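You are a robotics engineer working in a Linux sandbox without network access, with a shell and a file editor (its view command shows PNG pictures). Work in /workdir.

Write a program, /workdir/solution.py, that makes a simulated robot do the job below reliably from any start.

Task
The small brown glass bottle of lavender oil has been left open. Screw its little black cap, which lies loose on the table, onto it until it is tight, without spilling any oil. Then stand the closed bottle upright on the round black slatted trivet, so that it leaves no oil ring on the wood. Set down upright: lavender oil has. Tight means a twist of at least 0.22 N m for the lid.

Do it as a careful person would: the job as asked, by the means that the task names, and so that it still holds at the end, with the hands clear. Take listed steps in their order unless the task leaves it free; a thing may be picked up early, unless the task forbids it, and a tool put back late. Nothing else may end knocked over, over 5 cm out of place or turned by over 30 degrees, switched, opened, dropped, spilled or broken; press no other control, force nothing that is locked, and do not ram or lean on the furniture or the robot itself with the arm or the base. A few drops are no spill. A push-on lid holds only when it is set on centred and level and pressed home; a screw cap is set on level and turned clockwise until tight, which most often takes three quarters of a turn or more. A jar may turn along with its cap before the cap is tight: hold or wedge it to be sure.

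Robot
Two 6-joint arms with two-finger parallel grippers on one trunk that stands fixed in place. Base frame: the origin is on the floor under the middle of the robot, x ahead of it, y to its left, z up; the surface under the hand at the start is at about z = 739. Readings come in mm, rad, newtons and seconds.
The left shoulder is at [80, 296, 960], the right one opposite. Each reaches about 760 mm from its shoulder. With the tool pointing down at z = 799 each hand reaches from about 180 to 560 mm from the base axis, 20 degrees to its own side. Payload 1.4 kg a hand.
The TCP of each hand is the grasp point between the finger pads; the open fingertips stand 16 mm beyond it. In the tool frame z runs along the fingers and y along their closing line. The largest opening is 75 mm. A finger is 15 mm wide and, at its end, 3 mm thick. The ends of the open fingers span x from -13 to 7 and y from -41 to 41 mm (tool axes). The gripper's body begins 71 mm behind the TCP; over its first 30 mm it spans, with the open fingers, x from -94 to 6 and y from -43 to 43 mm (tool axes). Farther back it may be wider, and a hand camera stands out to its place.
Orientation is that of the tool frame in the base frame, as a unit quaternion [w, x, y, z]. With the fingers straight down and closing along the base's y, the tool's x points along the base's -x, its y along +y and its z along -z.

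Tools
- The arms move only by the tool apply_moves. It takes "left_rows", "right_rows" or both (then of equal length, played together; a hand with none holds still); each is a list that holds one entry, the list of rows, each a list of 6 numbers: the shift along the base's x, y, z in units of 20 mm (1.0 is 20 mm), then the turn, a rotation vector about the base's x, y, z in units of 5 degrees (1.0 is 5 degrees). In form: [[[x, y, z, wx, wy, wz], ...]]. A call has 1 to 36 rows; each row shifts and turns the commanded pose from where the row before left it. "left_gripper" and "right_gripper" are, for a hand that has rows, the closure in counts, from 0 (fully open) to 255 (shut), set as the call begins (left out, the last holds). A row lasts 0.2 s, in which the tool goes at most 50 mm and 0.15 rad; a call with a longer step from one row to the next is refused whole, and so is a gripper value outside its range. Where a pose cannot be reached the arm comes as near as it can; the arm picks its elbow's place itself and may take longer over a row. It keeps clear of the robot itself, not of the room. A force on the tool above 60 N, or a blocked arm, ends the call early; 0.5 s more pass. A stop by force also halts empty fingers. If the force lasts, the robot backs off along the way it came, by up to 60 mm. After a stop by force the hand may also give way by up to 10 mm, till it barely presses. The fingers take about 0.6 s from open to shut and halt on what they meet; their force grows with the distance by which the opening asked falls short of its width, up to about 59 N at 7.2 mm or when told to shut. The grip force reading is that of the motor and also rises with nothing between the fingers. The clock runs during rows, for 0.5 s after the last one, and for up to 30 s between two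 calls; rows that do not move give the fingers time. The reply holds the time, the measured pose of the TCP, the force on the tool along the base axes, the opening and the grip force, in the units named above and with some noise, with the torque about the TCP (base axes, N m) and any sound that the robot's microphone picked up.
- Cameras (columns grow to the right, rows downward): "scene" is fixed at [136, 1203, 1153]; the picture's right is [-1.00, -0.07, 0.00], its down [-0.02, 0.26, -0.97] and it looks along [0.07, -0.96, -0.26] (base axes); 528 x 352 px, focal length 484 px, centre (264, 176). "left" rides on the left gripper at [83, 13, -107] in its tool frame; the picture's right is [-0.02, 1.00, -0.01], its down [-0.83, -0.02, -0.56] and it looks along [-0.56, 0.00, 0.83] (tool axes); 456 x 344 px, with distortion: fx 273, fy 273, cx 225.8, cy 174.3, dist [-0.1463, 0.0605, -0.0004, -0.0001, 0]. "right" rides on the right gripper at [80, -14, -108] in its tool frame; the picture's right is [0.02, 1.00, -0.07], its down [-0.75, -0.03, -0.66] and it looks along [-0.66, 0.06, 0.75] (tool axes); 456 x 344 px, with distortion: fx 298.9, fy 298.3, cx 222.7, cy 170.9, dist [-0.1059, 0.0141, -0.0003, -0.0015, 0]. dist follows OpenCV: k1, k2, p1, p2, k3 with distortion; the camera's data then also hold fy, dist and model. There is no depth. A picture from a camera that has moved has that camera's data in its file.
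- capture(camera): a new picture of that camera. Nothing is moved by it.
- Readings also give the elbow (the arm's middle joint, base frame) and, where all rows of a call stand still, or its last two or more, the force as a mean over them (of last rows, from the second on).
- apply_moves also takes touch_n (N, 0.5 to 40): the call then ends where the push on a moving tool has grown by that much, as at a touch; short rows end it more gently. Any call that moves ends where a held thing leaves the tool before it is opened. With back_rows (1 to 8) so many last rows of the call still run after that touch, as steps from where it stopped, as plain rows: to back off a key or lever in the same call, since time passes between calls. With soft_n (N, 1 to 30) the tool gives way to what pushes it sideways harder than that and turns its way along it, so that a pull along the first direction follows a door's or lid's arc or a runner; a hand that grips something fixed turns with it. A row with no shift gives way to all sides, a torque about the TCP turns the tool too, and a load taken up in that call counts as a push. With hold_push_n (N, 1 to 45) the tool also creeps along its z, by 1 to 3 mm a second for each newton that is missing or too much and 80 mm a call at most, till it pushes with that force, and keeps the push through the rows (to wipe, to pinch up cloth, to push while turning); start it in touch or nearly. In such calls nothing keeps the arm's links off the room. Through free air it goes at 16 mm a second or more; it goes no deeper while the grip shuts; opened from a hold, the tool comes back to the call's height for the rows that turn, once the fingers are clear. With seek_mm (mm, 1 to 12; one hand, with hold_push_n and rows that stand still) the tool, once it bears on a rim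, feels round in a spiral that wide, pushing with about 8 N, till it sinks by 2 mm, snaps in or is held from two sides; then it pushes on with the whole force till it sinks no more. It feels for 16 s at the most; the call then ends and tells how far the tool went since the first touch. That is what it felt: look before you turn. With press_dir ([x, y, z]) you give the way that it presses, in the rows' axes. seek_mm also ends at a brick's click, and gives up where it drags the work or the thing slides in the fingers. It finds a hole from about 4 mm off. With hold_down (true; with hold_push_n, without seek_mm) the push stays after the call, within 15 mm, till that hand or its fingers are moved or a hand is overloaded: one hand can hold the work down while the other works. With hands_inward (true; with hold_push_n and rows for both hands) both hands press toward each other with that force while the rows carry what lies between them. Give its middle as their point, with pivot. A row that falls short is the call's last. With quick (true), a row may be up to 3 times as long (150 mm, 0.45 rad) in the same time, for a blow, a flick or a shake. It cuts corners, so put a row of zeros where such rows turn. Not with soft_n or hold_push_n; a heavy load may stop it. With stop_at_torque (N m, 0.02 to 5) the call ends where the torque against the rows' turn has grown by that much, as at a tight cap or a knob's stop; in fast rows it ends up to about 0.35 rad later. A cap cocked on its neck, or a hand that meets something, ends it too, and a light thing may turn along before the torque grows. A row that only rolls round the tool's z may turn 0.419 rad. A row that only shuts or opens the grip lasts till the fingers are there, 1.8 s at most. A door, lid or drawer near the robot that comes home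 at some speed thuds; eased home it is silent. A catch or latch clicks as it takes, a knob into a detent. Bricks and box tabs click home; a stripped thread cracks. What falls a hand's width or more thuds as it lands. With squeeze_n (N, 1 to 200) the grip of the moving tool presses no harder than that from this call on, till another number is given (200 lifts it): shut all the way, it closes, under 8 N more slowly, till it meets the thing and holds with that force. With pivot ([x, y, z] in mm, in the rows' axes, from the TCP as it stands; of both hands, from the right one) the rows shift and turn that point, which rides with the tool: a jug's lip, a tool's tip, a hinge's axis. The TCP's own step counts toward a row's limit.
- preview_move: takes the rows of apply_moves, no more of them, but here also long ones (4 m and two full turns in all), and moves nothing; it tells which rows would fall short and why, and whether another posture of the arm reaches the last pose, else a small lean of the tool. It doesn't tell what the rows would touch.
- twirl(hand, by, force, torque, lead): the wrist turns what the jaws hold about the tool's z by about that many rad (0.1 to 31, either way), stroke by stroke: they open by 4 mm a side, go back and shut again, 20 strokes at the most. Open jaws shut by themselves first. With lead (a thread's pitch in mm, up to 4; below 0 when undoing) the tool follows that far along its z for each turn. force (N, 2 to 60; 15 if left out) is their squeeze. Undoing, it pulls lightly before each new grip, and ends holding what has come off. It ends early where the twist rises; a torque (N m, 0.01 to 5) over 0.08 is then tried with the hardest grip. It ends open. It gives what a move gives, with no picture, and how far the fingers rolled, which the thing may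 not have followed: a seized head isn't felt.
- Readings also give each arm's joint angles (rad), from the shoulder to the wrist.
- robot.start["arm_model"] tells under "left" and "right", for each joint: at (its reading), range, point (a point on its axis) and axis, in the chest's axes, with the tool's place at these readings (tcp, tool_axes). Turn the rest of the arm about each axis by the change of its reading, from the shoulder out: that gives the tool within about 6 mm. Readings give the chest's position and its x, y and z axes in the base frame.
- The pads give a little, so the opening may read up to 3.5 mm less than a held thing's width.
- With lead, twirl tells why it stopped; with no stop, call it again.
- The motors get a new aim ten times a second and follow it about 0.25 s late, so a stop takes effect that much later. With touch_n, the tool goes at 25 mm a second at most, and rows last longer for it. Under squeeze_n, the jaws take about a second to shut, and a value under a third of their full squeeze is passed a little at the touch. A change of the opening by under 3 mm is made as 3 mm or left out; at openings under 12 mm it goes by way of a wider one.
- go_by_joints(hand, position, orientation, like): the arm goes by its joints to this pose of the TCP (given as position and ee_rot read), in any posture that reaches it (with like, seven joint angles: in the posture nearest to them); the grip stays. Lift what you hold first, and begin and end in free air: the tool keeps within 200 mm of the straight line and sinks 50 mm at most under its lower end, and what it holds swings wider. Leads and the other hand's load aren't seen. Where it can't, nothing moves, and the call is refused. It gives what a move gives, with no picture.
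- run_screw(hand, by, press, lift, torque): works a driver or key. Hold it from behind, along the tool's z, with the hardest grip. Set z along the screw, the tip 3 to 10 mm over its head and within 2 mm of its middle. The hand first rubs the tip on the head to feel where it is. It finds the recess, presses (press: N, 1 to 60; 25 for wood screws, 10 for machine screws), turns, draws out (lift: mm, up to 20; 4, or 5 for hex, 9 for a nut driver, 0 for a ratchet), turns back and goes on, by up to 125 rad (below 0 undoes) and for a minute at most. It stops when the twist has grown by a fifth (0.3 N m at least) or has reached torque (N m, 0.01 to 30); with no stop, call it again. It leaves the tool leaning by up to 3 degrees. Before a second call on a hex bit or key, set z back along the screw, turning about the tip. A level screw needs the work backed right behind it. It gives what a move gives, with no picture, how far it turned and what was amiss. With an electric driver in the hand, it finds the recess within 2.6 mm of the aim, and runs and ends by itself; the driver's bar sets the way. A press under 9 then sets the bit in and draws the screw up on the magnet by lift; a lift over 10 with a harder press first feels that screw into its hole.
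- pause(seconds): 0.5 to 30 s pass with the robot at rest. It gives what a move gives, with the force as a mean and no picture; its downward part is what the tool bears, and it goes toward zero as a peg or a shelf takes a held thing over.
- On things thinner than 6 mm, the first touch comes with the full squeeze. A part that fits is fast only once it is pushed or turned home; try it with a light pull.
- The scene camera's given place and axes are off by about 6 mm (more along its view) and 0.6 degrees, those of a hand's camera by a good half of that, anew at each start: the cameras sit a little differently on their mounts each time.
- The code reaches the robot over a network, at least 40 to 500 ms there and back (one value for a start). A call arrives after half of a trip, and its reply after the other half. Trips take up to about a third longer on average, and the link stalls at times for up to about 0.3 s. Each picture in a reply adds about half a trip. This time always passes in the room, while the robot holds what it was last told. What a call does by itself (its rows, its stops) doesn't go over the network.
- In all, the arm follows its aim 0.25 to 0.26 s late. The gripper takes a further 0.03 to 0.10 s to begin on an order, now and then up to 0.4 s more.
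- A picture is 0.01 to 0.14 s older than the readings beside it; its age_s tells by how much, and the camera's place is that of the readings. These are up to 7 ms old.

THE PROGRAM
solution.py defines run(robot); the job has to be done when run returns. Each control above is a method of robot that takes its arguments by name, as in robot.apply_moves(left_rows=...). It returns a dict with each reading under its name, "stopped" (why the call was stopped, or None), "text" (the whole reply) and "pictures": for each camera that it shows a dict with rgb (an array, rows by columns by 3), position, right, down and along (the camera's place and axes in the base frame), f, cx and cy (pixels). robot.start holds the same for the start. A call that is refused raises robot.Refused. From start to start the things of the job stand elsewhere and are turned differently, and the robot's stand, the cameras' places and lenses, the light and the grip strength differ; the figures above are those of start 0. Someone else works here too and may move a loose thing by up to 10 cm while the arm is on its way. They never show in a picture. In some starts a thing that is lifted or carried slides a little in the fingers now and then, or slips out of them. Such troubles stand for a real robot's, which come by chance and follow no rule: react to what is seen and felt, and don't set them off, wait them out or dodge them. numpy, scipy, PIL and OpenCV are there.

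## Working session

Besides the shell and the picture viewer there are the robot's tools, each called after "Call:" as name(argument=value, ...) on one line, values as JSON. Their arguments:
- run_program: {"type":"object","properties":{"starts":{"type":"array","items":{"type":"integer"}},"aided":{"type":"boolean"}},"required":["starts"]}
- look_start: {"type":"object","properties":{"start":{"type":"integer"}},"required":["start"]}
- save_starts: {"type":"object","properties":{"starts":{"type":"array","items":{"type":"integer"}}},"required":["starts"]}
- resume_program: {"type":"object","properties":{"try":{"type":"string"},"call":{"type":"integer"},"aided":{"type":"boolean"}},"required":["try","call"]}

Start 0 reads:
time: 0.0
left_position: [313.4, 241.7, 1003.9]
left_ee_rot: [0.003, -0.001, 1.0, 0.0]
left_force: [0.2, 0.0, 0.7]
left_moment: [0.0, 0.01, -0.01]
left_opening: 75.0
left_finger_force: 0.1
left_joint angles: [0.195, 0.115, 0.0, 1.607, 1.412, 1.573, 0.195]
left_elbow: [109.1, 290.0, 1222.0]
right_position: [294.5, -410.4, 972.5]
right_ee_rot: [-0.002, 0.003, 1.0, -0.004]
right_force: [0.4, 0.5, 1.0]
right_moment: [-0.05, 0.01, -0.01]
right_opening: 75.0
right_finger_force: 0.0
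right_joint angles: [-0.374, 0.105, 0.0, 1.747, 1.29, 1.58, -0.368]
right_elbow: [104.0, -317.0, 1223.1]
chest position: [0.1, -0.2, 960.0]
chest axes: [[1.0, 0.0002, 0.0], [-0.0002, 1.0, 0.0], [0.0, 0.0, 1.0]]
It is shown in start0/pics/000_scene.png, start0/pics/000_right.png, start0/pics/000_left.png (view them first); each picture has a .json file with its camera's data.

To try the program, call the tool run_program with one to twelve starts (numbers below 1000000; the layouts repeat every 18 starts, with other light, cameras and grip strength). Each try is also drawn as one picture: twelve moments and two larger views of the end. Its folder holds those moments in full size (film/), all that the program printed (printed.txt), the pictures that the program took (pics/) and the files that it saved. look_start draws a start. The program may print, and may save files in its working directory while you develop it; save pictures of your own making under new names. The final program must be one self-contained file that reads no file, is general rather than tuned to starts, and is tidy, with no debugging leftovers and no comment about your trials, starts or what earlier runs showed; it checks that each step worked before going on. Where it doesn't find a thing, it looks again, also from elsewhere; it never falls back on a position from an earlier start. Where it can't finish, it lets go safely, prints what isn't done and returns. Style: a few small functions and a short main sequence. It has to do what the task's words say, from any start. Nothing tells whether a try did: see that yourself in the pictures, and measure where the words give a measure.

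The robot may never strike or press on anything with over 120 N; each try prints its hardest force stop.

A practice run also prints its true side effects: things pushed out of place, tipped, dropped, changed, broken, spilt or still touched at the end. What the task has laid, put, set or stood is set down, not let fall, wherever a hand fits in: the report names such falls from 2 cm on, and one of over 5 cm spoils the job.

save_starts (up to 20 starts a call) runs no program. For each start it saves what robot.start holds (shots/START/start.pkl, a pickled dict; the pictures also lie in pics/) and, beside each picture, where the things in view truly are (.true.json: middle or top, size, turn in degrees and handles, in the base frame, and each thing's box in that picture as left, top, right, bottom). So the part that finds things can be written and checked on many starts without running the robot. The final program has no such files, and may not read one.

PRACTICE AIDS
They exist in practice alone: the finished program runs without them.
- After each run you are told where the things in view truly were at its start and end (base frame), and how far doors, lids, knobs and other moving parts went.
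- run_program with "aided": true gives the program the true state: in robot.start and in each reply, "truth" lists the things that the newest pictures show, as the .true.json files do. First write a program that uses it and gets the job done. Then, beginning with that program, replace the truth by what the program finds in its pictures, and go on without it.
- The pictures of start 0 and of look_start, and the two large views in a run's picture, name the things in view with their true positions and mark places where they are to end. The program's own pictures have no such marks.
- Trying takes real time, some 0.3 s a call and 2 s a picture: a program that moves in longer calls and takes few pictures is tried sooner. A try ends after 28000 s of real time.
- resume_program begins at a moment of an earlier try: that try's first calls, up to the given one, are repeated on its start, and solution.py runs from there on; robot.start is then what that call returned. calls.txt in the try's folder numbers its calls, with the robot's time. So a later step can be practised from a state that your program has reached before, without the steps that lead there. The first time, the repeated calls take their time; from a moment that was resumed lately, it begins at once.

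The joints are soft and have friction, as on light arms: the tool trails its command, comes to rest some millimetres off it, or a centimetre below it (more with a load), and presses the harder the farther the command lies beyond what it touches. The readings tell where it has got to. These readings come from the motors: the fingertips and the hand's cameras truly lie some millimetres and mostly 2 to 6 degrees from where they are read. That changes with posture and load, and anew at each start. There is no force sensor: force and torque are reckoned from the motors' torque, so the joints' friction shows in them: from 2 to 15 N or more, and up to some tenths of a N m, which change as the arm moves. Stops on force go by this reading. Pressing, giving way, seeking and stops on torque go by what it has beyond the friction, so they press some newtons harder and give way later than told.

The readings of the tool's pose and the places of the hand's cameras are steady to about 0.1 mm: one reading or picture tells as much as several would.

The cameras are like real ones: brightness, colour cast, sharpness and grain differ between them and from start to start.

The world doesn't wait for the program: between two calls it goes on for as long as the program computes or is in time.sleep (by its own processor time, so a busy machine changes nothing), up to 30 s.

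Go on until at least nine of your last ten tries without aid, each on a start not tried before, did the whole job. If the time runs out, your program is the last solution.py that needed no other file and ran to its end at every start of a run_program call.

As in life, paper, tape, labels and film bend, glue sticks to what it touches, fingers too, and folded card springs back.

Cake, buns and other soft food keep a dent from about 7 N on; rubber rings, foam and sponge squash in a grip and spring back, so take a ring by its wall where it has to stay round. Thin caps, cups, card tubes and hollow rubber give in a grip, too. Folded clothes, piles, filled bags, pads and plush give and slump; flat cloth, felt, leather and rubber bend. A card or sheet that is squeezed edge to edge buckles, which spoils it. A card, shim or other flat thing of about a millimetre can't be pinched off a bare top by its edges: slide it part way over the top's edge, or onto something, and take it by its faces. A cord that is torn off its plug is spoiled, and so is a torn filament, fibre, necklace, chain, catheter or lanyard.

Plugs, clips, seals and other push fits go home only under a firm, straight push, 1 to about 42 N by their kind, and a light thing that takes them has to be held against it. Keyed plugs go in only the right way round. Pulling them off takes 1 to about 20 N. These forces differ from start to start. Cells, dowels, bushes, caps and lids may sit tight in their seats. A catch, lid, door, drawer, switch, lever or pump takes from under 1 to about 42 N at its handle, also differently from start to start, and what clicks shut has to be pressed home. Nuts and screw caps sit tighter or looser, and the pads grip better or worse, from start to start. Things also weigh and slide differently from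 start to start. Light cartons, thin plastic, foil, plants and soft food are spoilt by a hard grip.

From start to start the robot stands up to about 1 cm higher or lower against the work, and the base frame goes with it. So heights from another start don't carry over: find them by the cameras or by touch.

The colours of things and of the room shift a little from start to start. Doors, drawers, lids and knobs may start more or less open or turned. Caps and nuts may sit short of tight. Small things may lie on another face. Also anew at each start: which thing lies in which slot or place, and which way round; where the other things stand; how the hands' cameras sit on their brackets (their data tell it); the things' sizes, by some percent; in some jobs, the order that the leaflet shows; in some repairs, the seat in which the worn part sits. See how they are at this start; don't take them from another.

```bash
cd /workdir && ls -laR . | head -50 && cat start0/pics/*.json && nproc && free -g && python3 -c "import cv2, scipy, numpy; print(cv2.__version__, scipy.__version__, numpy.__version__)"; pip list 2>/dev/null
```

```text
.:
total 16
drwxr-xr-x  4 agent agent 4096 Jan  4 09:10 .
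drwxr-xr-x 22 root  root  4096 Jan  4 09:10 ..
drwxr-xr-x  2 agent agent 4096 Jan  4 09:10 pics
drwxr-xr-x  3 agent agent 4096 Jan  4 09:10 start0

./pics:
total 8
drwxr-xr-x 2 agent agent 4096 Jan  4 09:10 .
drwxr-xr-x 4 agent agent 4096 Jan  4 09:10 ..

./start0:
total 12
drwxr-xr-x 3 agent agent 4096 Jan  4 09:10 .
drwxr-xr-x 4 agent agent 4096 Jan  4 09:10 ..
drwxr-xr-x 2 agent agent 4096 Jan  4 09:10 pics

./start0/pics:
total 684
drwxr-xr-x 2 agent agent   4096 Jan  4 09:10 .
drwxr-xr-x 3 agent agent   4096 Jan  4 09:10 ..
-rw-r--r-- 1 agent agent    276 Jan  1  1970 000_left.json
-rw-r--r-- 1 agent agent 181453 Jan  1  1970 000_left.png
-rw-r--r-- 1 agent agent    277 Jan  1  1970 000_right.json
-rw-r--r-- 1 agent agent 218953 Jan  1  1970 000_right.png
-rw-r--r-- 1 agent agent    196 Jan  1  1970 000_scene.json
-rw-r--r-- 1 agent agent 272199 Jan  1  1970 000_scene.png
{"position": [229.4, 254.2, 1110.6], "right": [0.0154, 0.9998, 0.0125], "down": [0.8252, -0.0197, 0.5644], "along": [0.5645, 0.0015, -0.8254], "f": 273.0, "cx": 225.8, "cy": 174.3, "fy": 273.0, "dist": [-0.1463, 0.0605, -0.0004, -0.0001, 0], "model": "radial", "age_s": 0.046}{"position": [214.7, -422.8, 1082.2], "right": [-0.0127, 0.9982, 0.0588], "down": [0.7551, -0.029, 0.6549], "along": [0.6555, 0.0528, -0.7534], "f": 298.9, "cx": 222.7, "cy": 170.9, "fy": 298.3, "dist": [-0.1059, 0.0141, -0.0003, -0.0015, 0], "model": "radial", "age_s": 0.045}{"position": [136.0, 1203.0, 1153.0], "right": [-0.9976, -0.0688, 0.0], "down": [-0.0178, 0.2579, -0.966], "along": [0.0665, -0.9637, -0.2585], "f": 483.6, "cx": 264.0, "cy": 176.0, "age_s": 0.06}2
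               total        used        free      shared  buff/cache   available
Mem:               3           0           3           0           0           3
Swap:              0           0           0
4.12.0 1.16.1 2.3.5
```

View /workdir/start0/pics/000_scene.png

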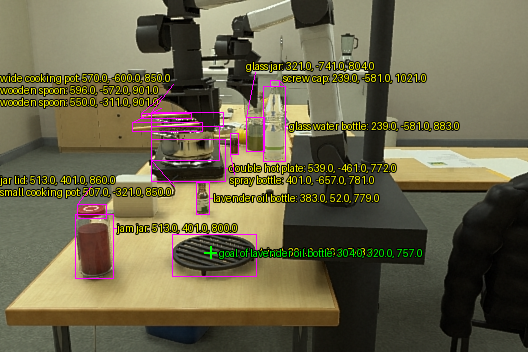

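View /workdir/start0/pics/000_right.png

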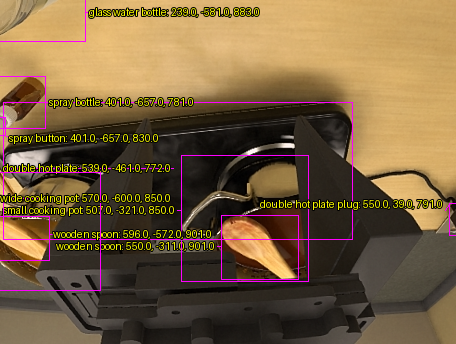

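View /workdir/start0/pics/000_left.png

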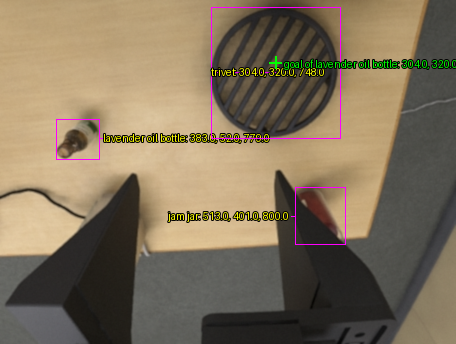

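Call:
save_starts(starts=[0,1,2,3,4,5,6,7,8,9,10,11,12,13,14,15,16,17])

```text
shots/0: start.pkl, pics/000_scene.true.json, pics/000_right.true.json, pics/000_left.true.json
shots/1: start.pkl, pics/000_scene.true.json, pics/000_right.true.json, pics/000_left.true.json
shots/2: start.pkl, pics/000_scene.true.json, pics/000_right.true.json, pics/000_left.true.json
shots/3: start.pkl, pics/000_scene.true.json, pics/000_right.true.json, pics/000_left.true.json
shots/4: start.pkl, pics/000_scene.true.json, pics/000_right.true.json, pics/000_left.true.json
shots/5: start.pkl, pics/000_scene.true.json, pics/000_right.true.json, pics/000_left.true.json
shots/6: start.pkl, pics/000_scene.true.json, pics/000_right.true.json, pics/000_left.true.json
shots/7: start.pkl, pics/000_scene.true.json, pics/000_right.true.json, pics/000_left.true.json
shots/8: start.pkl, pics/000_scene.true.json, pics/000_right.true.json, pics/000_left.true.json
shots/9: start.pkl, pics/000_scene.true.json, pics/000_right.true.json, pics/000_left.true.json
shots/10: start.pkl, pics/000_scene.true.json, pics/000_right.true.json, pics/000_left.true.json
shots/11: start.pkl, pics/000_scene.true.json, pics/000_right.true.json, pics/000_left.true.json
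shots/12: start.pkl, pics/000_scene.true.json, pics/000_right.true.json, pics/000_left.true.json
shots/13: start.pkl, pics/000_scene.true.json, pics/000_right.true.json, pics/000_left.true.json
shots/14: start.pkl, pics/000_scene.true.json, pics/000_right.true.json, pics/000_left.true.json
shots/15: start.pkl, pics/000_scene.true.json, pics/000_right.true.json, pics/000_left.true.json
shots/16: start.pkl, pics/000_scene.true.json, pics/000_right.true.json, pics/000_left.true.json
shots/17: start.pkl, pics/000_scene.true.json, pics/000_right.true.json, pics/000_left.true.json
```

```bash
cd /workdir && ls -R shots/0 && cat shots/0/pics/*.true.json && python3 -c "
import pickle
s=pickle.load(open('shots/0/start.pkl','rb'))
for k,v in s.items():
    if k=='pictures':
        for c,p in v.items(): print(c,{a:(b if a!='rgb' else b.shape) for a,b in p.items()})
    else: print(k,':',v)
"
```

```text
shots/0:
pics
start.pkl

shots/0/pics:
000_left.json
000_left.png
000_left.true.json
000_right.json
000_right.png
000_right.true.json
000_scene.json
000_scene.png
000_scene.true.json
{"time_s": 0.0, "things": [{"name": "lavender oil bottle", "centre": [383.0, 52.0, 779.0], "size": [32.0, 32.0, 80.0], "yaw": -113.0, "tilt": 0, "foot_top_z": [739.0, 819.0], "box": [56, 119, 99, 159]}, {"name": "trivet", "top": [304.0, 320.0, 757.0], "size": [113.0, 113.0], "yaw": 153.0}, {"name": "screw cap", "centre": [239.0, -581.0, 1021.0], "size": [31.0, 30.0, 19.0], "yaw": 15.0, "tilt": 0, "foot_top_z": [1012.0, 1031.0]}, {"name": "glass water bottle", "centre": [239.0, -581.0, 883.0], "size": [81.0, 81.0, 289.0], "yaw": 15.0, "tilt": 0, "foot_top_z": [739.0, 1028.0]}, {"name": "wooden spoon", "centre": [550.0, -311.0, 901.0], "size": [270.0, 46.0, 12.0], "yaw": -141.0, "tilt": 1, "foot_top_z":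 [893.0, 909.0]}, {"name": "trivet", "centre": [304.0, 320.0, 748.0], "size": [166.0, 166.0, 19.0], "yaw": 153.0, "tilt": 0, "foot_top_z": [739.0, 757.0], "box": [211, 7, 340, 138]}, {"name": "small cooking pot", "centre": [507.0, -321.0, 850.0], "size": [255.0, 208.0, 91.0], "yaw": 95.0, "tilt": 0, "foot_top_z": [805.0, 896.0], "handles": [[446.0, -432.0, 891.0], [568.0, -210.0, 891.0]]}, {"name": "jar lid", "centre": [513.0, 401.0, 860.0], "size": [51.0, 50.0, 10.0], "yaw": 37.0, "tilt": 0, "foot_top_z": [855.0, 864.0]}, {"name": "spray button", "centre": [401.0, -657.0, 830.0], "moves": "slides", "axis": [0.0, 0.0, -1.0], "now": -0.0, "shut_open": [0.0, 5.0]}, {"name": "double hot plate", "centre": [539.0, -461.0, 772.0], "size": [486.0, 232.0, 66.0], "yaw": 103.0, "tilt": 0, "foot_top_z": [739.0, 805.0]}, {"name": "spray bottle", "centre": [401.0, -657.0, 781.0], "size": [31.0, 31.0, 84.0], "yaw": 38.0, "tilt": 0, "foot_top_z": [739.0, 823.0]}, {"name": "wooden spoon", "centre": [596.0, -572.0, 901.0], "size": [290.0, 46.0, 12.0], "yaw": -147.0, "tilt": 2, "foot_top_z": [893.0, 909.0]}, {"name": "jam jar", "centre": [513.0, 401.0, 800.0], "size": [60.0, 60.0, 122.0], "yaw": 37.0, "tilt": 0, "foot_top_z": [739.0, 861.0], "box": [295, 187, 345, 244]}, {"name": "wide cooking pot", "centre": [570.0, -600.0, 850.0], "size": [206.0, 271.0, 91.0], "yaw": 95.0, "tilt": 0, "foot_top_z": [805.0, 896.0], "handles": [[462.0, -679.0, 891.0], [678.0, -521.0, 891.0]]}, {"name": "glass jar", "centre": [321.0, -741.0, 804.0], "size": [83.0, 81.0, 131.0], "yaw": 45.0, "tilt": 0, "foot_top_z": [739.0, 870.0]}, {"name": "double hot plate plug", "centre": [550.0, 39.0, 791.0], "size": [36.0, 40.0, 43.0], "yaw": 5.0, "tilt": 89, "foot_top_z": [770.0, 811.0]}]}{"time_s": 0.0, "things": [{"name":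 "lavender oil bottle", "centre": [383.0, 52.0, 779.0], "size": [32.0, 32.0, 80.0], "yaw": -113.0, "tilt": 0, "foot_top_z": [739.0, 819.0]}, {"name": "trivet", "top": [304.0, 320.0, 757.0], "size": [113.0, 113.0], "yaw": 153.0}, {"name": "screw cap", "centre": [239.0, -581.0, 1021.0], "size": [31.0, 30.0, 19.0], "yaw": 15.0, "tilt": 0, "foot_top_z": [1012.0, 1031.0]}, {"name": "glass water bottle", "centre": [239.0, -581.0, 883.0], "size": [81.0, 81.0, 289.0], "yaw": 15.0, "tilt": 0, "foot_top_z": [739.0, 1028.0], "box": [-19, -17, 85, 41]}, {"name": "wooden spoon", "centre": [550.0, -311.0, 901.0], "size": [270.0, 46.0, 12.0], "yaw": -141.0, "tilt": 1, "foot_top_z": [893.0, 909.0], "box": [221, 215, 298, 279]}, {"name": "trivet", "centre": [304.0, 320.0, 748.0], "size": [166.0, 166.0, 19.0], "yaw": 153.0, "tilt": 0, "foot_top_z": [739.0, 757.0]}, {"name": "small cooking pot", "centre": [507.0, -321.0, 850.0], "size": [255.0, 208.0, 91.0], "yaw": 95.0, "tilt": 0, "foot_top_z": [805.0, 896.0], "handles": [[446.0, -432.0, 891.0], [568.0, -210.0, 891.0]], "box": [181, 155, 308, 281]}, {"name": "jar lid", "centre": [513.0, 401.0, 860.0], "size": [51.0, 50.0, 10.0], "yaw": 37.0, "tilt": 0, "foot_top_z": [855.0, 864.0]}, {"name": "spray button", "centre": [401.0, -657.0, 830.0], "moves": "slides", "axis": [0.0, 0.0, -1.0], "now": -0.0, "shut_open": [0.0, 5.0], "box": [-14, 117, 5, 135]}, {"name": "double hot plate", "centre": [539.0, -461.0, 772.0], "size": [486.0, 232.0, 66.0], "yaw": 103.0, "tilt": 0, "foot_top_z": [739.0, 805.0], "box": [3, 102, 352, 239]}, {"name": "spray bottle", "centre": [401.0, -657.0, 781.0], "size": [31.0, 31.0, 84.0], "yaw": 38.0, "tilt": 0, "foot_top_z": [739.0, 823.0], "box": [-7, 76, 45, 128]}, {"name": "wooden spoon", "centre": [596.0, -572.0, 901.0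], "size": [290.0, 46.0, 12.0], "yaw": -147.0, "tilt": 2, "foot_top_z": [893.0, 909.0], "box": [-11, 216, 49, 260]}, {"name": "jam jar", "centre": [513.0, 401.0, 800.0], "size": [60.0, 60.0, 122.0], "yaw": 37.0, "tilt": 0, "foot_top_z": [739.0, 861.0]}, {"name": "wide cooking pot", "centre": [570.0, -600.0, 850.0], "size": [206.0, 271.0, 91.0], "yaw": 95.0, "tilt": 0, "foot_top_z": [805.0, 896.0], "handles": [[462.0, -679.0, 891.0], [678.0, -521.0, 891.0]], "box": [-24, 172, 100, 290]}, {"name": "glass jar", "centre": [321.0, -741.0, 804.0], "size": [83.0, 81.0, 131.0], "yaw": 45.0, "tilt": 0, "foot_top_z": [739.0, 870.0]}, {"name": "double hot plate plug", "centre": [550.0, 39.0, 791.0], "size": [36.0, 40.0, 43.0], "yaw": 5.0, "tilt": 89, "foot_top_z": [770.0, 811.0], "box": [449, 203, 467, 235]}]}{"time_s": 0.0, "things": [{"name": "lavender oil bottle", "centre": [383.0, 52.0, 779.0], "size": [32.0, 32.0, 80.0], "yaw": -113.0, "tilt": 0, "foot_top_z": [739.0, 819.0], "box": [196, 182, 209, 214]}, {"name": "trivet", "top": [304.0, 320.0, 757.0], "size": [113.0, 113.0], "yaw": 153.0}, {"name": "screw cap", "centre": [239.0, -581.0, 1021.0], "size": [31.0, 30.0, 19.0], "yaw": 15.0, "tilt": 0, "foot_top_z": [1012.0, 1031.0], "box": [270, 80, 279, 86]}, {"name": "glass water bottle", "centre": [239.0, -581.0, 883.0], "size": [81.0, 81.0, 289.0], "yaw": 15.0, "tilt": 0, "foot_top_z": [739.0, 1028.0], "box": [263, 86, 285, 161]}, {"name": "wooden spoon", "centre": [550.0, -311.0, 901.0], "size": [270.0, 46.0, 12.0], "yaw": -141.0, "tilt": 1, "foot_top_z": [893.0, 909.0], "box": [132, 122, 202, 131]}, {"name": "trivet", "centre": [304.0, 320.0, 748.0], "size": [166.0, 166.0, 19.0], "yaw": 153.0, "tilt": 0, "foot_top_z": [739.0, 757.0], "box": [172, 234, 256, 276]}, {"name": "small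 cooking pot", "centre": [507.0, -321.0, 850.0], "size": [255.0, 208.0, 91.0], "yaw": 95.0, "tilt": 0, "foot_top_z": [805.0, 896.0], "handles": [[446.0, -432.0, 891.0], [568.0, -210.0, 891.0]], "box": [151, 126, 219, 160]}, {"name": "jar lid", "centre": [513.0, 401.0, 860.0], "size": [51.0, 50.0, 10.0], "yaw": 37.0, "tilt": 0, "foot_top_z": [855.0, 864.0], "box": [77, 204, 106, 218]}, {"name": "spray button", "centre": [401.0, -657.0, 830.0], "moves": "slides", "axis": [0.0, 0.0, -1.0], "now": -0.0, "shut_open": [0.0, 5.0]}, {"name": "double hot plate", "centre": [539.0, -461.0, 772.0], "size": [486.0, 232.0, 66.0], "yaw": 103.0, "tilt": 0, "foot_top_z": [739.0, 805.0], "box": [151, 139, 225, 181]}, {"name": "spray bottle", "centre": [401.0, -657.0, 781.0], "size": [31.0, 31.0, 84.0], "yaw": 38.0, "tilt": 0, "foot_top_z": [739.0, 823.0], "box": [230, 133, 238, 154]}, {"name": "wooden spoon", "centre": [596.0, -572.0, 901.0], "size": [290.0, 46.0, 12.0], "yaw": -147.0, "tilt": 2, "foot_top_z": [893.0, 909.0], "box": [141, 113, 191, 118]}, {"name": "jam jar", "centre": [513.0, 401.0, 800.0], "size": [60.0, 60.0, 122.0], "yaw": 37.0, "tilt": 0, "foot_top_z": [739.0, 861.0], "box": [75, 214, 113, 278]}, {"name": "wide cooking pot", "centre": [570.0, -600.0, 850.0], "size": [206.0, 271.0, 91.0], "yaw": 95.0, "tilt": 0, "foot_top_z": [805.0, 896.0], "handles": [[462.0, -679.0, 891.0], [678.0, -521.0, 891.0]], "box": [151, 112, 223, 126]}, {"name": "glass jar", "centre": [321.0, -741.0, 804.0], "size": [83.0, 81.0, 131.0], "yaw": 45.0, "tilt": 0, "foot_top_z": [739.0, 870.0], "box": [246, 117, 264, 151]}, {"name": "double hot plate plug", "centre": [550.0, 39.0, 791.0], "size": [36.0, 40.0, 43.0], "yaw": 5.0, "tilt": 89, "foot_top_z": [770.0, 811.0]}]}stopped : None
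text : time: 0.0
left_position: [313.4, 241.7, 1003.9]
left_ee_rot: [0.003, -0.001, 1.0, 0.0]
left_force: [0.2, 0.0, 0.7]
left_moment: [0.0, 0.01, -0.01]
left_opening: 75.0
left_finger_force: 0.1
left_joint angles: [0.195, 0.115, 0.0, 1.607, 1.412, 1.573, 0.195]
left_elbow: [109.1, 290.0, 1222.0]
right_position: [294.5, -410.4, 972.5]
right_ee_rot: [-0.002, 0.003, 1.0, -0.004]
right_force: [0.4, 0.5, 1.0]
right_moment: [-0.05, 0.01, -0.01]
right_opening: 75.0
right_finger_force: 0.0
right_joint angles: [-0.374, 0.105, 0.0, 1.747, 1.29, 1.58, -0.368]
right_elbow: [104.0, -317.0, 1223.1]
chest position: [0.1, -0.2, 960.0]
chest axes: [[1.0, 0.0002, 0.0], [-0.0002, 1.0, 0.0], [0.0, 0.0, 1.0]]
time : 0.0
left_position : [313.4, 241.7, 1003.9]
left_ee_rot : [0.003, -0.001, 1.0, 0.0]
left_force : [0.2, 0.0, 0.7]
left_moment : [0.0, 0.01, -0.01]
left_opening : 75.0
left_finger_force : 0.1
left_joint angles : [0.195, 0.115, 0.0, 1.607, 1.412, 1.573, 0.195]
left_elbow : [109.1, 290.0, 1222.0]
right_position : [294.5, -410.4, 972.5]
right_ee_rot : [-0.002, 0.003, 1.0, -0.004]
right_force : [0.4, 0.5, 1.0]
right_moment : [-0.05, 0.01, -0.01]
right_opening : 75.0
right_finger_force : 0.0
right_joint angles : [-0.374, 0.105, 0.0, 1.747, 1.29, 1.58, -0.368]
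right_elbow : [104.0, -317.0, 1223.1]
chest position : [0.1, -0.2, 960.0]
chest axes : [[1.0, 0.0002, 0.0], [-0.0002, 1.0, 0.0], [0.0, 0.0, 1.0]]
scene {'position': array([ 136., 1203., 1153.]), 'right': array([-0.9976, -0.0688,  0.    ]), 'down': array([-0.0178,  0.2579, -0.966 ]), 'along': array([ 0.0665, -0.9637, -0.2585]), 'f': 483.6, 'cx': 264.0, 'cy': 176.0, 'age_s': 0.06, 'rgb': (352, 528, 3)}
right {'position': array([ 214.7, -422.8, 1082.2]), 'right': array([-0.0127,  0.9982,  0.0588]), 'down': array([ 0.7551, -0.029 ,  0.6549]), 'along': array([ 0.6555,  0.0528, -0.7534]), 'f': 298.9, 'cx': 222.7, 'cy': 170.9, 'fy': 298.3, 'dist': array([-0.1059,  0.0141, -0.0003, -0.0015,  0.    ]), 'model': 'radial', 'age_s': 0.045, 'rgb': (344, 456, 3)}
left {'position': array([ 229.4,  254.2, 1110.6]), 'right': array([0.0154, 0.9998, 0.0125]), 'down': array([ 0.8252, -0.0197,  0.5644]), 'along': array([ 0.5645,  0.0015, -0.8254]), 'f': 273.0, 'cx': 225.8, 'cy': 174.3, 'fy': 273.0, 'dist': array([-1.463e-01,  6.050e-02, -4.000e-04, -1.000e-04,  0.000e+00]), 'model': 'radial', 'age_s': 0.046, 'rgb': (344, 456, 3)}
arm_model : {'left': {'at': [0.19478, 0.11467, 0.0, 1.60762, 1.41249, 1.57219, 0.196], 'range': [[-2.58309, 3.01942], [-1.53589, 2.05949], [0.0, 0.0], [0.03491, 3.05433], [-1.53589, 1.53589], [0.03491, 3.10669], [-2.05949, 2.05949]], 'point': [[60.0, 300.0, -40.9], [79.6, 296.1, 0.0], [79.6, 296.1, 0.0], [109.3, 290.3, 262.3], [355.8, 241.6, 284.6], [395.0, 233.9, 210.9], [356.5, 241.6, 175.3]], 'axis': [[0.0, 0.0, -1.0], [0.1935, 0.9811, 0.0], [0.0, 0.0, 0.0], [0.1935, 0.9811, 0.0], [0.1935, 0.9811, 0.0], [0.9811, -0.1935, 0.0069], [-0.007, 0.0, 1.0]], 'slides': [False, False, False, False, False, False, False], 'tcp': [313.4, 241.5, 44.0], 'tool_axes': [[-1.0, -0.0013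, -0.007], [-0.0013, 1.0, 0.0], [0.007, 0.0, -1.0]]}, 'right': {'at': [-0.37385, 0.10402, 0.0, 1.74638, 1.29067, 1.57987, -0.36879], 'range': [[-2.58309, 3.01942], [-1.53589, 2.05949], [0.0, 0.0], [0.03491, 3.05433], [-1.53589, 1.53589], [0.03491, 3.10669], [-2.05949, 2.05949]], 'point': [[60.0, -300.0, -40.9], [78.6, -307.3, 0.0], [78.6, -307.3, 0.0], [104.2, -317.3, 262.6], [338.8, -409.3, 252.6], [375.6, -423.8, 178.6], [338.7, -409.7, 143.3]], 'axis': [[0.0, 0.0, 1.0], [0.3652, 0.9309, 0.0], [0.0, 0.0, 0.0], [0.3652, 0.9309, 0.0], [0.3652, 0.9309, 0.0], [-0.9309, 0.3652, -0.0005], [-0.0029, -0.0087, -1.0]], 'slides': [False, False, False, False, False, False, False], 'tcp': [294.3, -410.6, 12.4], 'tool_axes': [[-1.0, 0.0051, 0.0029], [0.0051, 1.0, -0.0087], [-0.0029, -0.0087, -1.0]]}}
```

```bash
cd /workdir && python3 -c "
import json,pickle
for i in range(18):
    t=json.load(open(f'shots/{i}/pics/000_scene.true.json'))['things']
    s=pickle.load(open(f'shots/{i}/start.pkl','rb'))
    print(i, 'L',s['left_position'],'R',s['right_position'], 'cam',s['pictures']['scene']['position'],s['pictures']['scene']['along'],s['pictures']['scene']['f'])
    for x in t:
        c=x.get('centre',x.get('top'))
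        if c[1]>-330 or 'lav' in x['name'] or 'cap' in x['name']: print('    ',x['name'],c,x.get('size'),x.get('tilt'),x.get('foot_top_z'))
"
mkdir -p v; python3 -c "
import pickle,numpy as np,cv2
for k in range(3):
    ims=[pickle.load(open(f'/workdir/shots/{i}/start.pkl','rb'))['pictures']['scene']['rgb'] for i in range(6*k,6*k+6)]
    m=np.vstack([np.hstack(ims[0:3]),np.hstack(ims[3:6])])
    cv2.imwrite(f'/workdir/v/scene{k}.png',m[:,:,::-1])
    ims=[pickle.load(open(f'/workdir/shots/{i}/start.pkl','rb'))['pictures']['left']['rgb'] for i in range(6*k,6*k+6)]
    m=np.vstack([np.hstack(ims[0:3]),np.hstack(ims[3:6])])
    cv2.imwrite(f'/workdir/v/left{k}.png',m[:,:,::-1])
"
```

```text
0 L [313.4, 241.7, 1003.9] R [294.5, -410.4, 972.5] cam [ 136. 1203. 1153.] [ 0.0665 -0.9637 -0.2585] 483.6
     lavender oil bottle [383.0, 52.0, 779.0] [32.0, 32.0, 80.0] 0 [739.0, 819.0]
     trivet [304.0, 320.0, 757.0] [113.0, 113.0] None None
     screw cap [239.0, -581.0, 1021.0] [31.0, 30.0, 19.0] 0 [1012.0, 1031.0]
     wooden spoon [550.0, -311.0, 901.0] [270.0, 46.0, 12.0] 1 [893.0, 909.0]
     trivet [304.0, 320.0, 748.0] [166.0, 166.0, 19.0] 0 [739.0, 757.0]
     small cooking pot [507.0, -321.0, 850.0] [255.0, 208.0, 91.0] 0 [805.0, 896.0]
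     jar lid [513.0, 401.0, 860.0] [51.0, 50.0, 10.0] 0 [855.0, 864.0]
     jam jar [513.0, 401.0, 800.0] [60.0, 60.0, 122.0] 0 [739.0, 861.0]
     double hot plate plug [550.0, 39.0, 791.0] [36.0, 40.0, 43.0] 89 [770.0, 811.0]
1 L [317.0, 99.9, 971.2] R [239.5, -489.5, 989.7] cam [ 411.2 1067.7 1286.4] [-0.0746 -0.9219 -0.3803] 483.6
     lavender oil bottle [447.0, -167.0, 774.0] [32.0, 32.0, 80.0] 0 [734.0, 814.0]
     trivet [305.0, 232.0, 753.0] [119.0, 119.0] None None
     screw cap [159.0, -570.0, 1017.0] [31.0, 30.0, 19.0] 0 [1008.0, 1027.0]
     trivet [305.0, 232.0, 744.0] [175.0, 175.0, 19.0] 0 [734.0, 753.0]
     lid [199.0, -78.0, 743.0] [24.0, 24.0, 18.0] 0 [734.0, 752.0]
     double hot plate plug [554.0, -3.0, 787.0] [36.0, 40.0, 43.0] 89 [766.0, 807.0]
     double hot plate cord [507.0, -118.0, 744.0] None None None
2 L [268.4, 55.0, 981.1] R [338.9, -202.4, 980.2] cam [ 417.9 -618.6 1193.4] [-0.3118  0.8599 -0.4042] 483.6
     lavender oil bottle [338.0, -101.0, 784.0] [32.0, 32.0, 80.0] 0 [744.0, 824.0]
     trivet [250.0, 135.0, 763.0] [115.0, 115.0] None None
     trivet [250.0, 135.0, 754.0] [170.0, 170.0, 19.0] 0 [744.0, 763.0]
     lid [218.0, -104.0, 753.0] [24.0, 24.0, 18.0] 0 [744.0, 762.0]
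     double hot plate cord [531.0, -115.0, 753.0] None None None
     double hot plate plug [576.0, 1.0, 796.0] [36.0, 40.0, 43.0] 89 [776.0, 817.0]
     jar lid [564.0, 353.0, 865.0] [51.0, 50.0, 10.0] 0 [860.0, 870.0]
3 L [345.4, 189.7, 972.8] R [252.6, -101.7, 1018.6] cam [1197.5  396.2 1234.8] [-0.9003 -0.2934 -0.3215] 483.6
     lavender oil bottle [392.0, -47.0, 776.0] [32.0, 32.0, 80.0] 0 [736.0, 816.0]
     trivet [301.0, 231.0, 754.0] [114.0, 114.0] None None
     trivet [301.0, 231.0, 745.0] [168.0, 168.0, 18.0] 0 [736.0, 754.0]
     lid [251.0, -67.0, 745.0] [24.0, 24.0, 18.0] 0 [736.0, 754.0]
     double hot plate plug [588.0, 77.0, 789.0] [36.0, 40.0, 43.0] 89 [768.0, 809.0]
     jar lid [516.0, 508.0, 857.0] [51.0, 50.0, 10.0] 0 [852.0, 862.0]
     wooden spoon [598.0, -272.0, 899.0] [270.0, 46.0, 12.0] 1 [891.0, 906.0]
     double hot plate cord [562.0, -44.0, 746.0] None None None
     small cooking pot [555.0, -283.0, 848.0] [255.0, 208.0, 91.0] 0 [802.0, 893.0]
     jam jar [516.0, 508.0, 798.0] [60.0, 60.0, 122.0] 0 [736.0, 859.0]
     screw cap [295.0, -558.0, 1019.0] [31.0, 30.0, 19.0] 0 [1009.0, 1028.0]
4 L [272.2, 29.1, 979.7] R [274.1, -280.4, 978.2] cam [ 705.2  438.5 1053.1] [-0.7477 -0.6332 -0.1999] 477.0
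     lavender oil bottle [271.0, -174.0, 782.0] [32.0, 32.0, 80.0] 0 [742.0, 822.0]
     trivet [269.0, 107.0, 760.0] [120.0, 120.0] None None
     trivet [269.0, 107.0, 751.0] [176.0, 176.0, 18.0] 0 [742.0, 760.0]
     lid [216.0, -161.0, 751.0] [24.0, 24.0, 18.0] 0 [742.0, 760.0]
     double hot plate cord [526.0, -197.0, 752.0] None None None
     double hot plate plug [575.0, -83.0, 795.0] [36.0, 40.0, 43.0] 89 [774.0, 815.0]
     jar lid [574.0, 303.0, 863.0] [51.0, 50.0, 10.0] 0 [859.0, 868.0]
     jam jar [574.0, 303.0, 804.0] [60.0, 60.0, 122.0] 0 [742.0, 865.0]
5 L [314.4, 115.5, 981.5] R [294.5, -154.4, 981.9] cam [ 153.6 1144.6 1234.2] [-1.000e-04 -9.530e-01 -3.029e-01] 483.6
     lavender oil bottle [300.0, -108.0, 785.0] [32.0, 32.0, 80.0] 0 [745.0, 825.0]
     trivet [243.0, 265.0, 763.0] [128.0, 128.0] None None
     lid [249.0, -115.0, 754.0] [24.0, 24.0, 18.0] 0 [745.0, 763.0]
     trivet [243.0, 265.0, 754.0] [188.0, 188.0, 17.0] 0 [745.0, 763.0]
     jar lid [537.0, 357.0, 866.0] [51.0, 50.0, 10.0] 0 [861.0, 871.0]
     double hot plate plug [595.0, 18.0, 798.0] [36.0, 40.0, 43.0] 89 [777.0, 818.0]
     double hot plate cord [562.0, -102.0, 755.0] None None None
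     jam jar [537.0, 357.0, 807.0] [60.0, 60.0, 122.0] 0 [745.0, 868.0]
     screw cap [289.0, -599.0, 1028.0] [31.0, 30.0, 19.0] 0 [1018.0, 1037.0]
6 L [271.0, 36.2, 984.3] R [318.0, -233.4, 983.4] cam [-549.2 -709.1 1389. ] [ 0.7155  0.5825 -0.3858] 483.6
     lavender oil bottle [421.0, -175.0, 787.0] [32.0, 32.0, 80.0] 0 [747.0, 827.0]
     trivet [262.0, 76.0, 766.0] [132.0, 132.0] None None
     trivet [262.0, 76.0, 757.0] [194.0, 194.0, 19.0] 0 [747.0, 766.0]
     lid [216.0, -141.0, 756.0] [24.0, 24.0, 18.0] 0 [747.0, 765.0]
     double hot plate cord [517.0, -143.0, 756.0] None None None
     double hot plate plug [559.0, -26.0, 799.0] [36.0, 40.0, 43.0] 89 [779.0, 820.0]
     screw cap [205.0, -611.0, 1030.0] [31.0, 30.0, 19.0] 0 [1020.0, 1039.0]
7 L [273.2, 17.9, 979.7] R [298.8, -256.5, 978.7] cam [ 885.9   69.7 1054.5] [-0.9541 -0.2195 -0.2037] 438.3
     lavender oil bottle [344.0, -199.0, 783.0] [32.0, 32.0, 80.0] 0 [743.0, 823.0]
     trivet [312.0, 45.0, 762.0] [124.0, 124.0] None None
     trivet [312.0, 45.0, 752.0] [183.0, 183.0, 19.0] 0 [743.0, 762.0]
     lid [264.0, -117.0, 752.0] [24.0, 24.0, 18.0] 0 [743.0, 761.0]
     double hot plate cord [572.0, -122.0, 752.0] None None None
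     double hot plate plug [614.0, -5.0, 795.0] [36.0, 40.0, 43.0] 89 [774.0, 815.0]
8 L [270.9, 13.9, 985.5] R [300.8, -253.8, 983.7] cam [ 867.4    1.3 1172.2] [-0.9321 -0.0558 -0.3578] 483.0
     lavender oil bottle [269.0, -189.0, 788.0] [32.0, 32.0, 80.0] 0 [748.0, 828.0]
     trivet [267.0, 156.0, 765.0] [116.0, 116.0] None None
     lid [229.0, -135.0, 757.0] [24.0, 24.0, 18.0] 0 [748.0, 766.0]
     trivet [267.0, 156.0, 756.0] [171.0, 171.0, 17.0] 0 [748.0, 765.0]
     double hot plate cord [522.0, -181.0, 757.0] None None None
     double hot plate plug [576.0, -69.0, 800.0] [36.0, 40.0, 43.0] 89 [779.0, 820.0]
9 L [298.9, 145.5, 980.1] R [303.2, -133.7, 1009.5] cam [ 986.7  326.9 1092.3] [-0.9317 -0.293  -0.2149] 483.6
     lavender oil bottle [445.0, -83.0, 784.0] [32.0, 32.0, 80.0] 0 [744.0, 824.0]
     trivet [253.0, 311.0, 762.0] [128.0, 128.0] None None
     lid [215.0, -56.0, 753.0] [24.0, 24.0, 18.0] 0 [744.0, 762.0]
     trivet [253.0, 311.0, 753.0] [188.0, 188.0, 18.0] 0 [744.0, 762.0]
     wooden spoon [537.0, -288.0, 906.0] [270.0, 46.0, 12.0] 1 [898.0, 914.0]
     small cooking pot [494.0, -296.0, 855.0] [255.0, 208.0, 91.0] 0 [810.0, 901.0]
     double hot plate plug [552.0, 61.0, 796.0] [36.0, 40.0, 43.0] 89 [776.0, 817.0]
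     double hot plate cord [517.0, -58.0, 753.0] None None None
     jar lid [495.0, 434.0, 865.0] [51.0, 50.0, 10.0] 0 [860.0, 870.0]
     jam jar [495.0, 434.0, 805.0] [60.0, 60.0, 122.0] 0 [744.0, 866.0]
10 L [269.3, 46.3, 976.7] R [282.2, -175.1, 1032.6] cam [1181.2   11.7 1199.7] [-0.9635 -0.007  -0.2677] 483.6
     lavender oil bottle [291.0, -144.0, 780.0] [32.0, 32.0, 80.0] 0 [740.0, 820.0]
     trivet [193.0, 169.0, 758.0] [113.0, 113.0] None None
     lid [232.0, -87.0, 749.0] [24.0, 24.0, 18.0] 0 [740.0, 758.0]
     trivet [193.0, 169.0, 749.0] [167.0, 167.0, 19.0] 0 [740.0, 758.0]
     wooden spoon [570.0, -288.0, 902.0] [270.0, 46.0, 12.0] 1 [894.0, 910.0]
     small cooking pot [527.0, -299.0, 851.0] [255.0, 208.0, 91.0] 0 [806.0, 897.0]
     double hot plate plug [565.0, 62.0, 792.0] [36.0, 40.0, 43.0] 89 [772.0, 812.0]
     double hot plate cord [537.0, -59.0, 749.0] None None None
11 L [270.8, 2.4, 985.2] R [307.4, -247.2, 983.1] cam [ 808.4  317.  1190.7] [-0.805  -0.4386 -0.3996] 433.2
     lavender oil bottle [269.0, -192.0, 787.0] [32.0, 32.0, 80.0] 0 [747.0, 827.0]
     trivet [318.0, 157.0, 765.0] [130.0, 130.0] None None
     lid [213.0, -122.0, 756.0] [24.0, 24.0, 18.0] 0 [747.0, 765.0]
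     trivet [318.0, 157.0, 756.0] [192.0, 192.0, 18.0] 0 [747.0, 765.0]
     double hot plate cord [519.0, -135.0, 756.0] None None None
     double hot plate plug [559.0, -18.0, 799.0] [36.0, 40.0, 43.0] 89 [779.0, 820.0]
     screw cap [193.0, -610.0, 1030.0] [31.0, 30.0, 19.0] 0 [1020.0, 1039.0]
12 L [262.9, 70.9, 1013.4] R [308.0, -137.1, 977.5] cam [ 834.9  378.7 1236.2] [-0.7446 -0.5074 -0.4336] 483.6
     lavender oil bottle [461.0, -97.0, 777.0] [32.0, 32.0, 80.0] 0 [737.0, 817.0]
     trivet [271.0, 132.0, 755.0] [121.0, 121.0] None None
     lid [217.0, -97.0, 746.0] [24.0, 24.0, 18.0] 0 [737.0, 755.0]
     trivet [271.0, 132.0, 746.0] [178.0, 178.0, 17.0] 0 [737.0, 755.0]
     wooden spoon [537.0, -327.0, 899.0] [270.0, 46.0, 12.0] 1 [892.0, 907.0]
     double hot plate cord [529.0, -97.0, 747.0] None None None
     double hot plate plug [570.0, 20.0, 789.0] [36.0, 40.0, 43.0] 89 [769.0, 810.0]
     screw cap [219.0, -572.0, 1020.0] [31.0, 30.0, 19.0] 0 [1010.0, 1029.0]
13 L [297.9, 260.2, 1005.3] R [269.7, -35.1, 979.6] cam [ 535.6 -586.4 1193.2] [-0.3775  0.8585 -0.347 ] 483.6
     lavender oil bottle [384.0, 64.0, 783.0] [32.0, 32.0, 80.0] 0 [743.0, 823.0]
     trivet [228.0, 362.0, 760.0] [128.0, 128.0] None None
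     lid [246.0, -108.0, 752.0] [24.0, 24.0, 18.0] 0 [743.0, 761.0]
     trivet [228.0, 362.0, 751.0] [189.0, 189.0, 17.0] 0 [743.0, 760.0]
     jar lid [520.0, 465.0, 864.0] [51.0, 50.0, 10.0] 0 [859.0, 869.0]
     double hot plate cord [551.0, -86.0, 752.0] None None None
     jam jar [520.0, 465.0, 804.0] [60.0, 60.0, 122.0] 0 [743.0, 865.0]
     double hot plate plug [585.0, 33.0, 795.0] [36.0, 40.0, 43.0] 89 [775.0, 816.0]
     small cooking pot [530.0, -325.0, 854.0] [255.0, 208.0, 91.0] 0 [809.0, 900.0]
     wooden spoon [573.0, -316.0, 905.0] [270.0, 46.0, 12.0] 1 [897.0, 913.0]
14 L [301.5, 138.7, 980.4] R [297.1, -149.4, 1011.8] cam [ 253.8 1140.7 1301.7] [ 0.0788 -0.9337 -0.3494] 483.6
     lavender oil bottle [489.0, -94.0, 784.0] [32.0, 32.0, 80.0] 0 [744.0, 824.0]
     trivet [432.0, 211.0, 763.0] [132.0, 132.0] None None
     trivet [432.0, 211.0, 753.0] [193.0, 193.0, 19.0] 0 [744.0, 763.0]
     lid [271.0, -23.0, 753.0] [24.0, 24.0, 18.0] 0 [744.0, 762.0]
     wooden spoon [579.0, -277.0, 906.0] [270.0, 46.0, 12.0] 1 [898.0, 914.0]
     small cooking pot [536.0, -283.0, 855.0] [255.0, 208.0, 91.0] 0 [810.0, 901.0]
     screw cap [257.0, -503.0, 1026.0] [31.0, 30.0, 19.0] 0 [1017.0, 1036.0]
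     double hot plate plug [613.0, 71.0, 796.0] [36.0, 40.0, 43.0] 89 [775.0, 816.0]
     double hot plate cord [572.0, -46.0, 753.0] None None None
     jar lid [574.0, 457.0, 865.0] [51.0, 50.0, 10.0] 0 [860.0, 869.0]
15 L [272.8, 18.5, 979.0] R [301.7, -253.7, 978.0] cam [ 685.1 1001.8 1164.1] [-0.4302 -0.8656 -0.2562] 483.6
     lavender oil bottle [246.0, -173.0, 782.0] [32.0, 32.0, 80.0] 0 [742.0, 822.0]
     trivet [296.0, 212.0, 761.0] [123.0, 123.0] None None
     lid [232.0, -111.0, 751.0] [24.0, 24.0, 18.0] 0 [742.0, 760.0]
     trivet [296.0, 212.0, 752.0] [180.0, 180.0, 19.0] 0 [742.0, 761.0]
     double hot plate cord [539.0, -124.0, 751.0] None None None
     double hot plate plug [579.0, -6.0, 794.0] [36.0, 40.0, 43.0] 89 [774.0, 815.0]
16 L [268.1, 54.3, 978.2] R [301.2, -254.0, 1006.6] cam [ 962.9   91.1 1064.8] [-0.9713 -0.1428 -0.1902] 483.6
     lavender oil bottle [398.0, -172.0, 782.0] [32.0, 32.0, 80.0] 0 [742.0, 822.0]
     trivet [286.0, 156.0, 760.0] [123.0, 123.0] None None
     trivet [286.0, 156.0, 751.0] [181.0, 181.0, 18.0] 0 [742.0, 760.0]
     lid [259.0, -122.0, 751.0] [24.0, 24.0, 18.0] 0 [742.0, 760.0]
     double hot plate cord [559.0, -173.0, 751.0] None None None
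     double hot plate plug [613.0, -61.0, 794.0] [36.0, 40.0, 43.0] 89 [773.0, 814.0]
17 L [270.7, 449.1, 977.1] R [292.9, -158.2, 979.7] cam [1411.2  -79.2 1090.7] [-0.9818  0.0113 -0.1898] 467.2
     lavender oil bottle [585.0, 78.0, 783.0] [32.0, 32.0, 80.0] 0 [743.0, 823.0]
     wooden spoon [358.0, 530.0, 906.0] [290.0, 46.0, 12.0] 2 [898.0, 913.0]
     left heat knob [271.0, 479.0, 772.0] None None None
     wide cooking pot [387.0, 555.0, 855.0] [206.0, 271.0, 91.0] 0 [809.0, 900.0]
     double hot plate plug [330.0, -81.0, 795.0] [36.0, 40.0, 43.0] 89 [775.0, 816.0]
     wooden spoon [373.0, 266.0, 905.0] [270.0, 46.0, 12.0] 1 [898.0, 913.0]
     right heat knob [287.0, 322.0, 772.0] None None None
     double hot plate [402.0, 413.0, 776.0] [486.0, 232.0, 66.0] 0 [743.0, 809.0]
     small cooking pot [416.0, 271.0, 855.0] [255.0, 208.0, 91.0] 0 [809.0, 900.0]
     double hot plate cord [374.0, 35.0, 753.0] None None None
     glass water bottle [692.0, 494.0, 888.0] [81.0, 81.0, 289.0] 0 [743.0, 1032.0]
```

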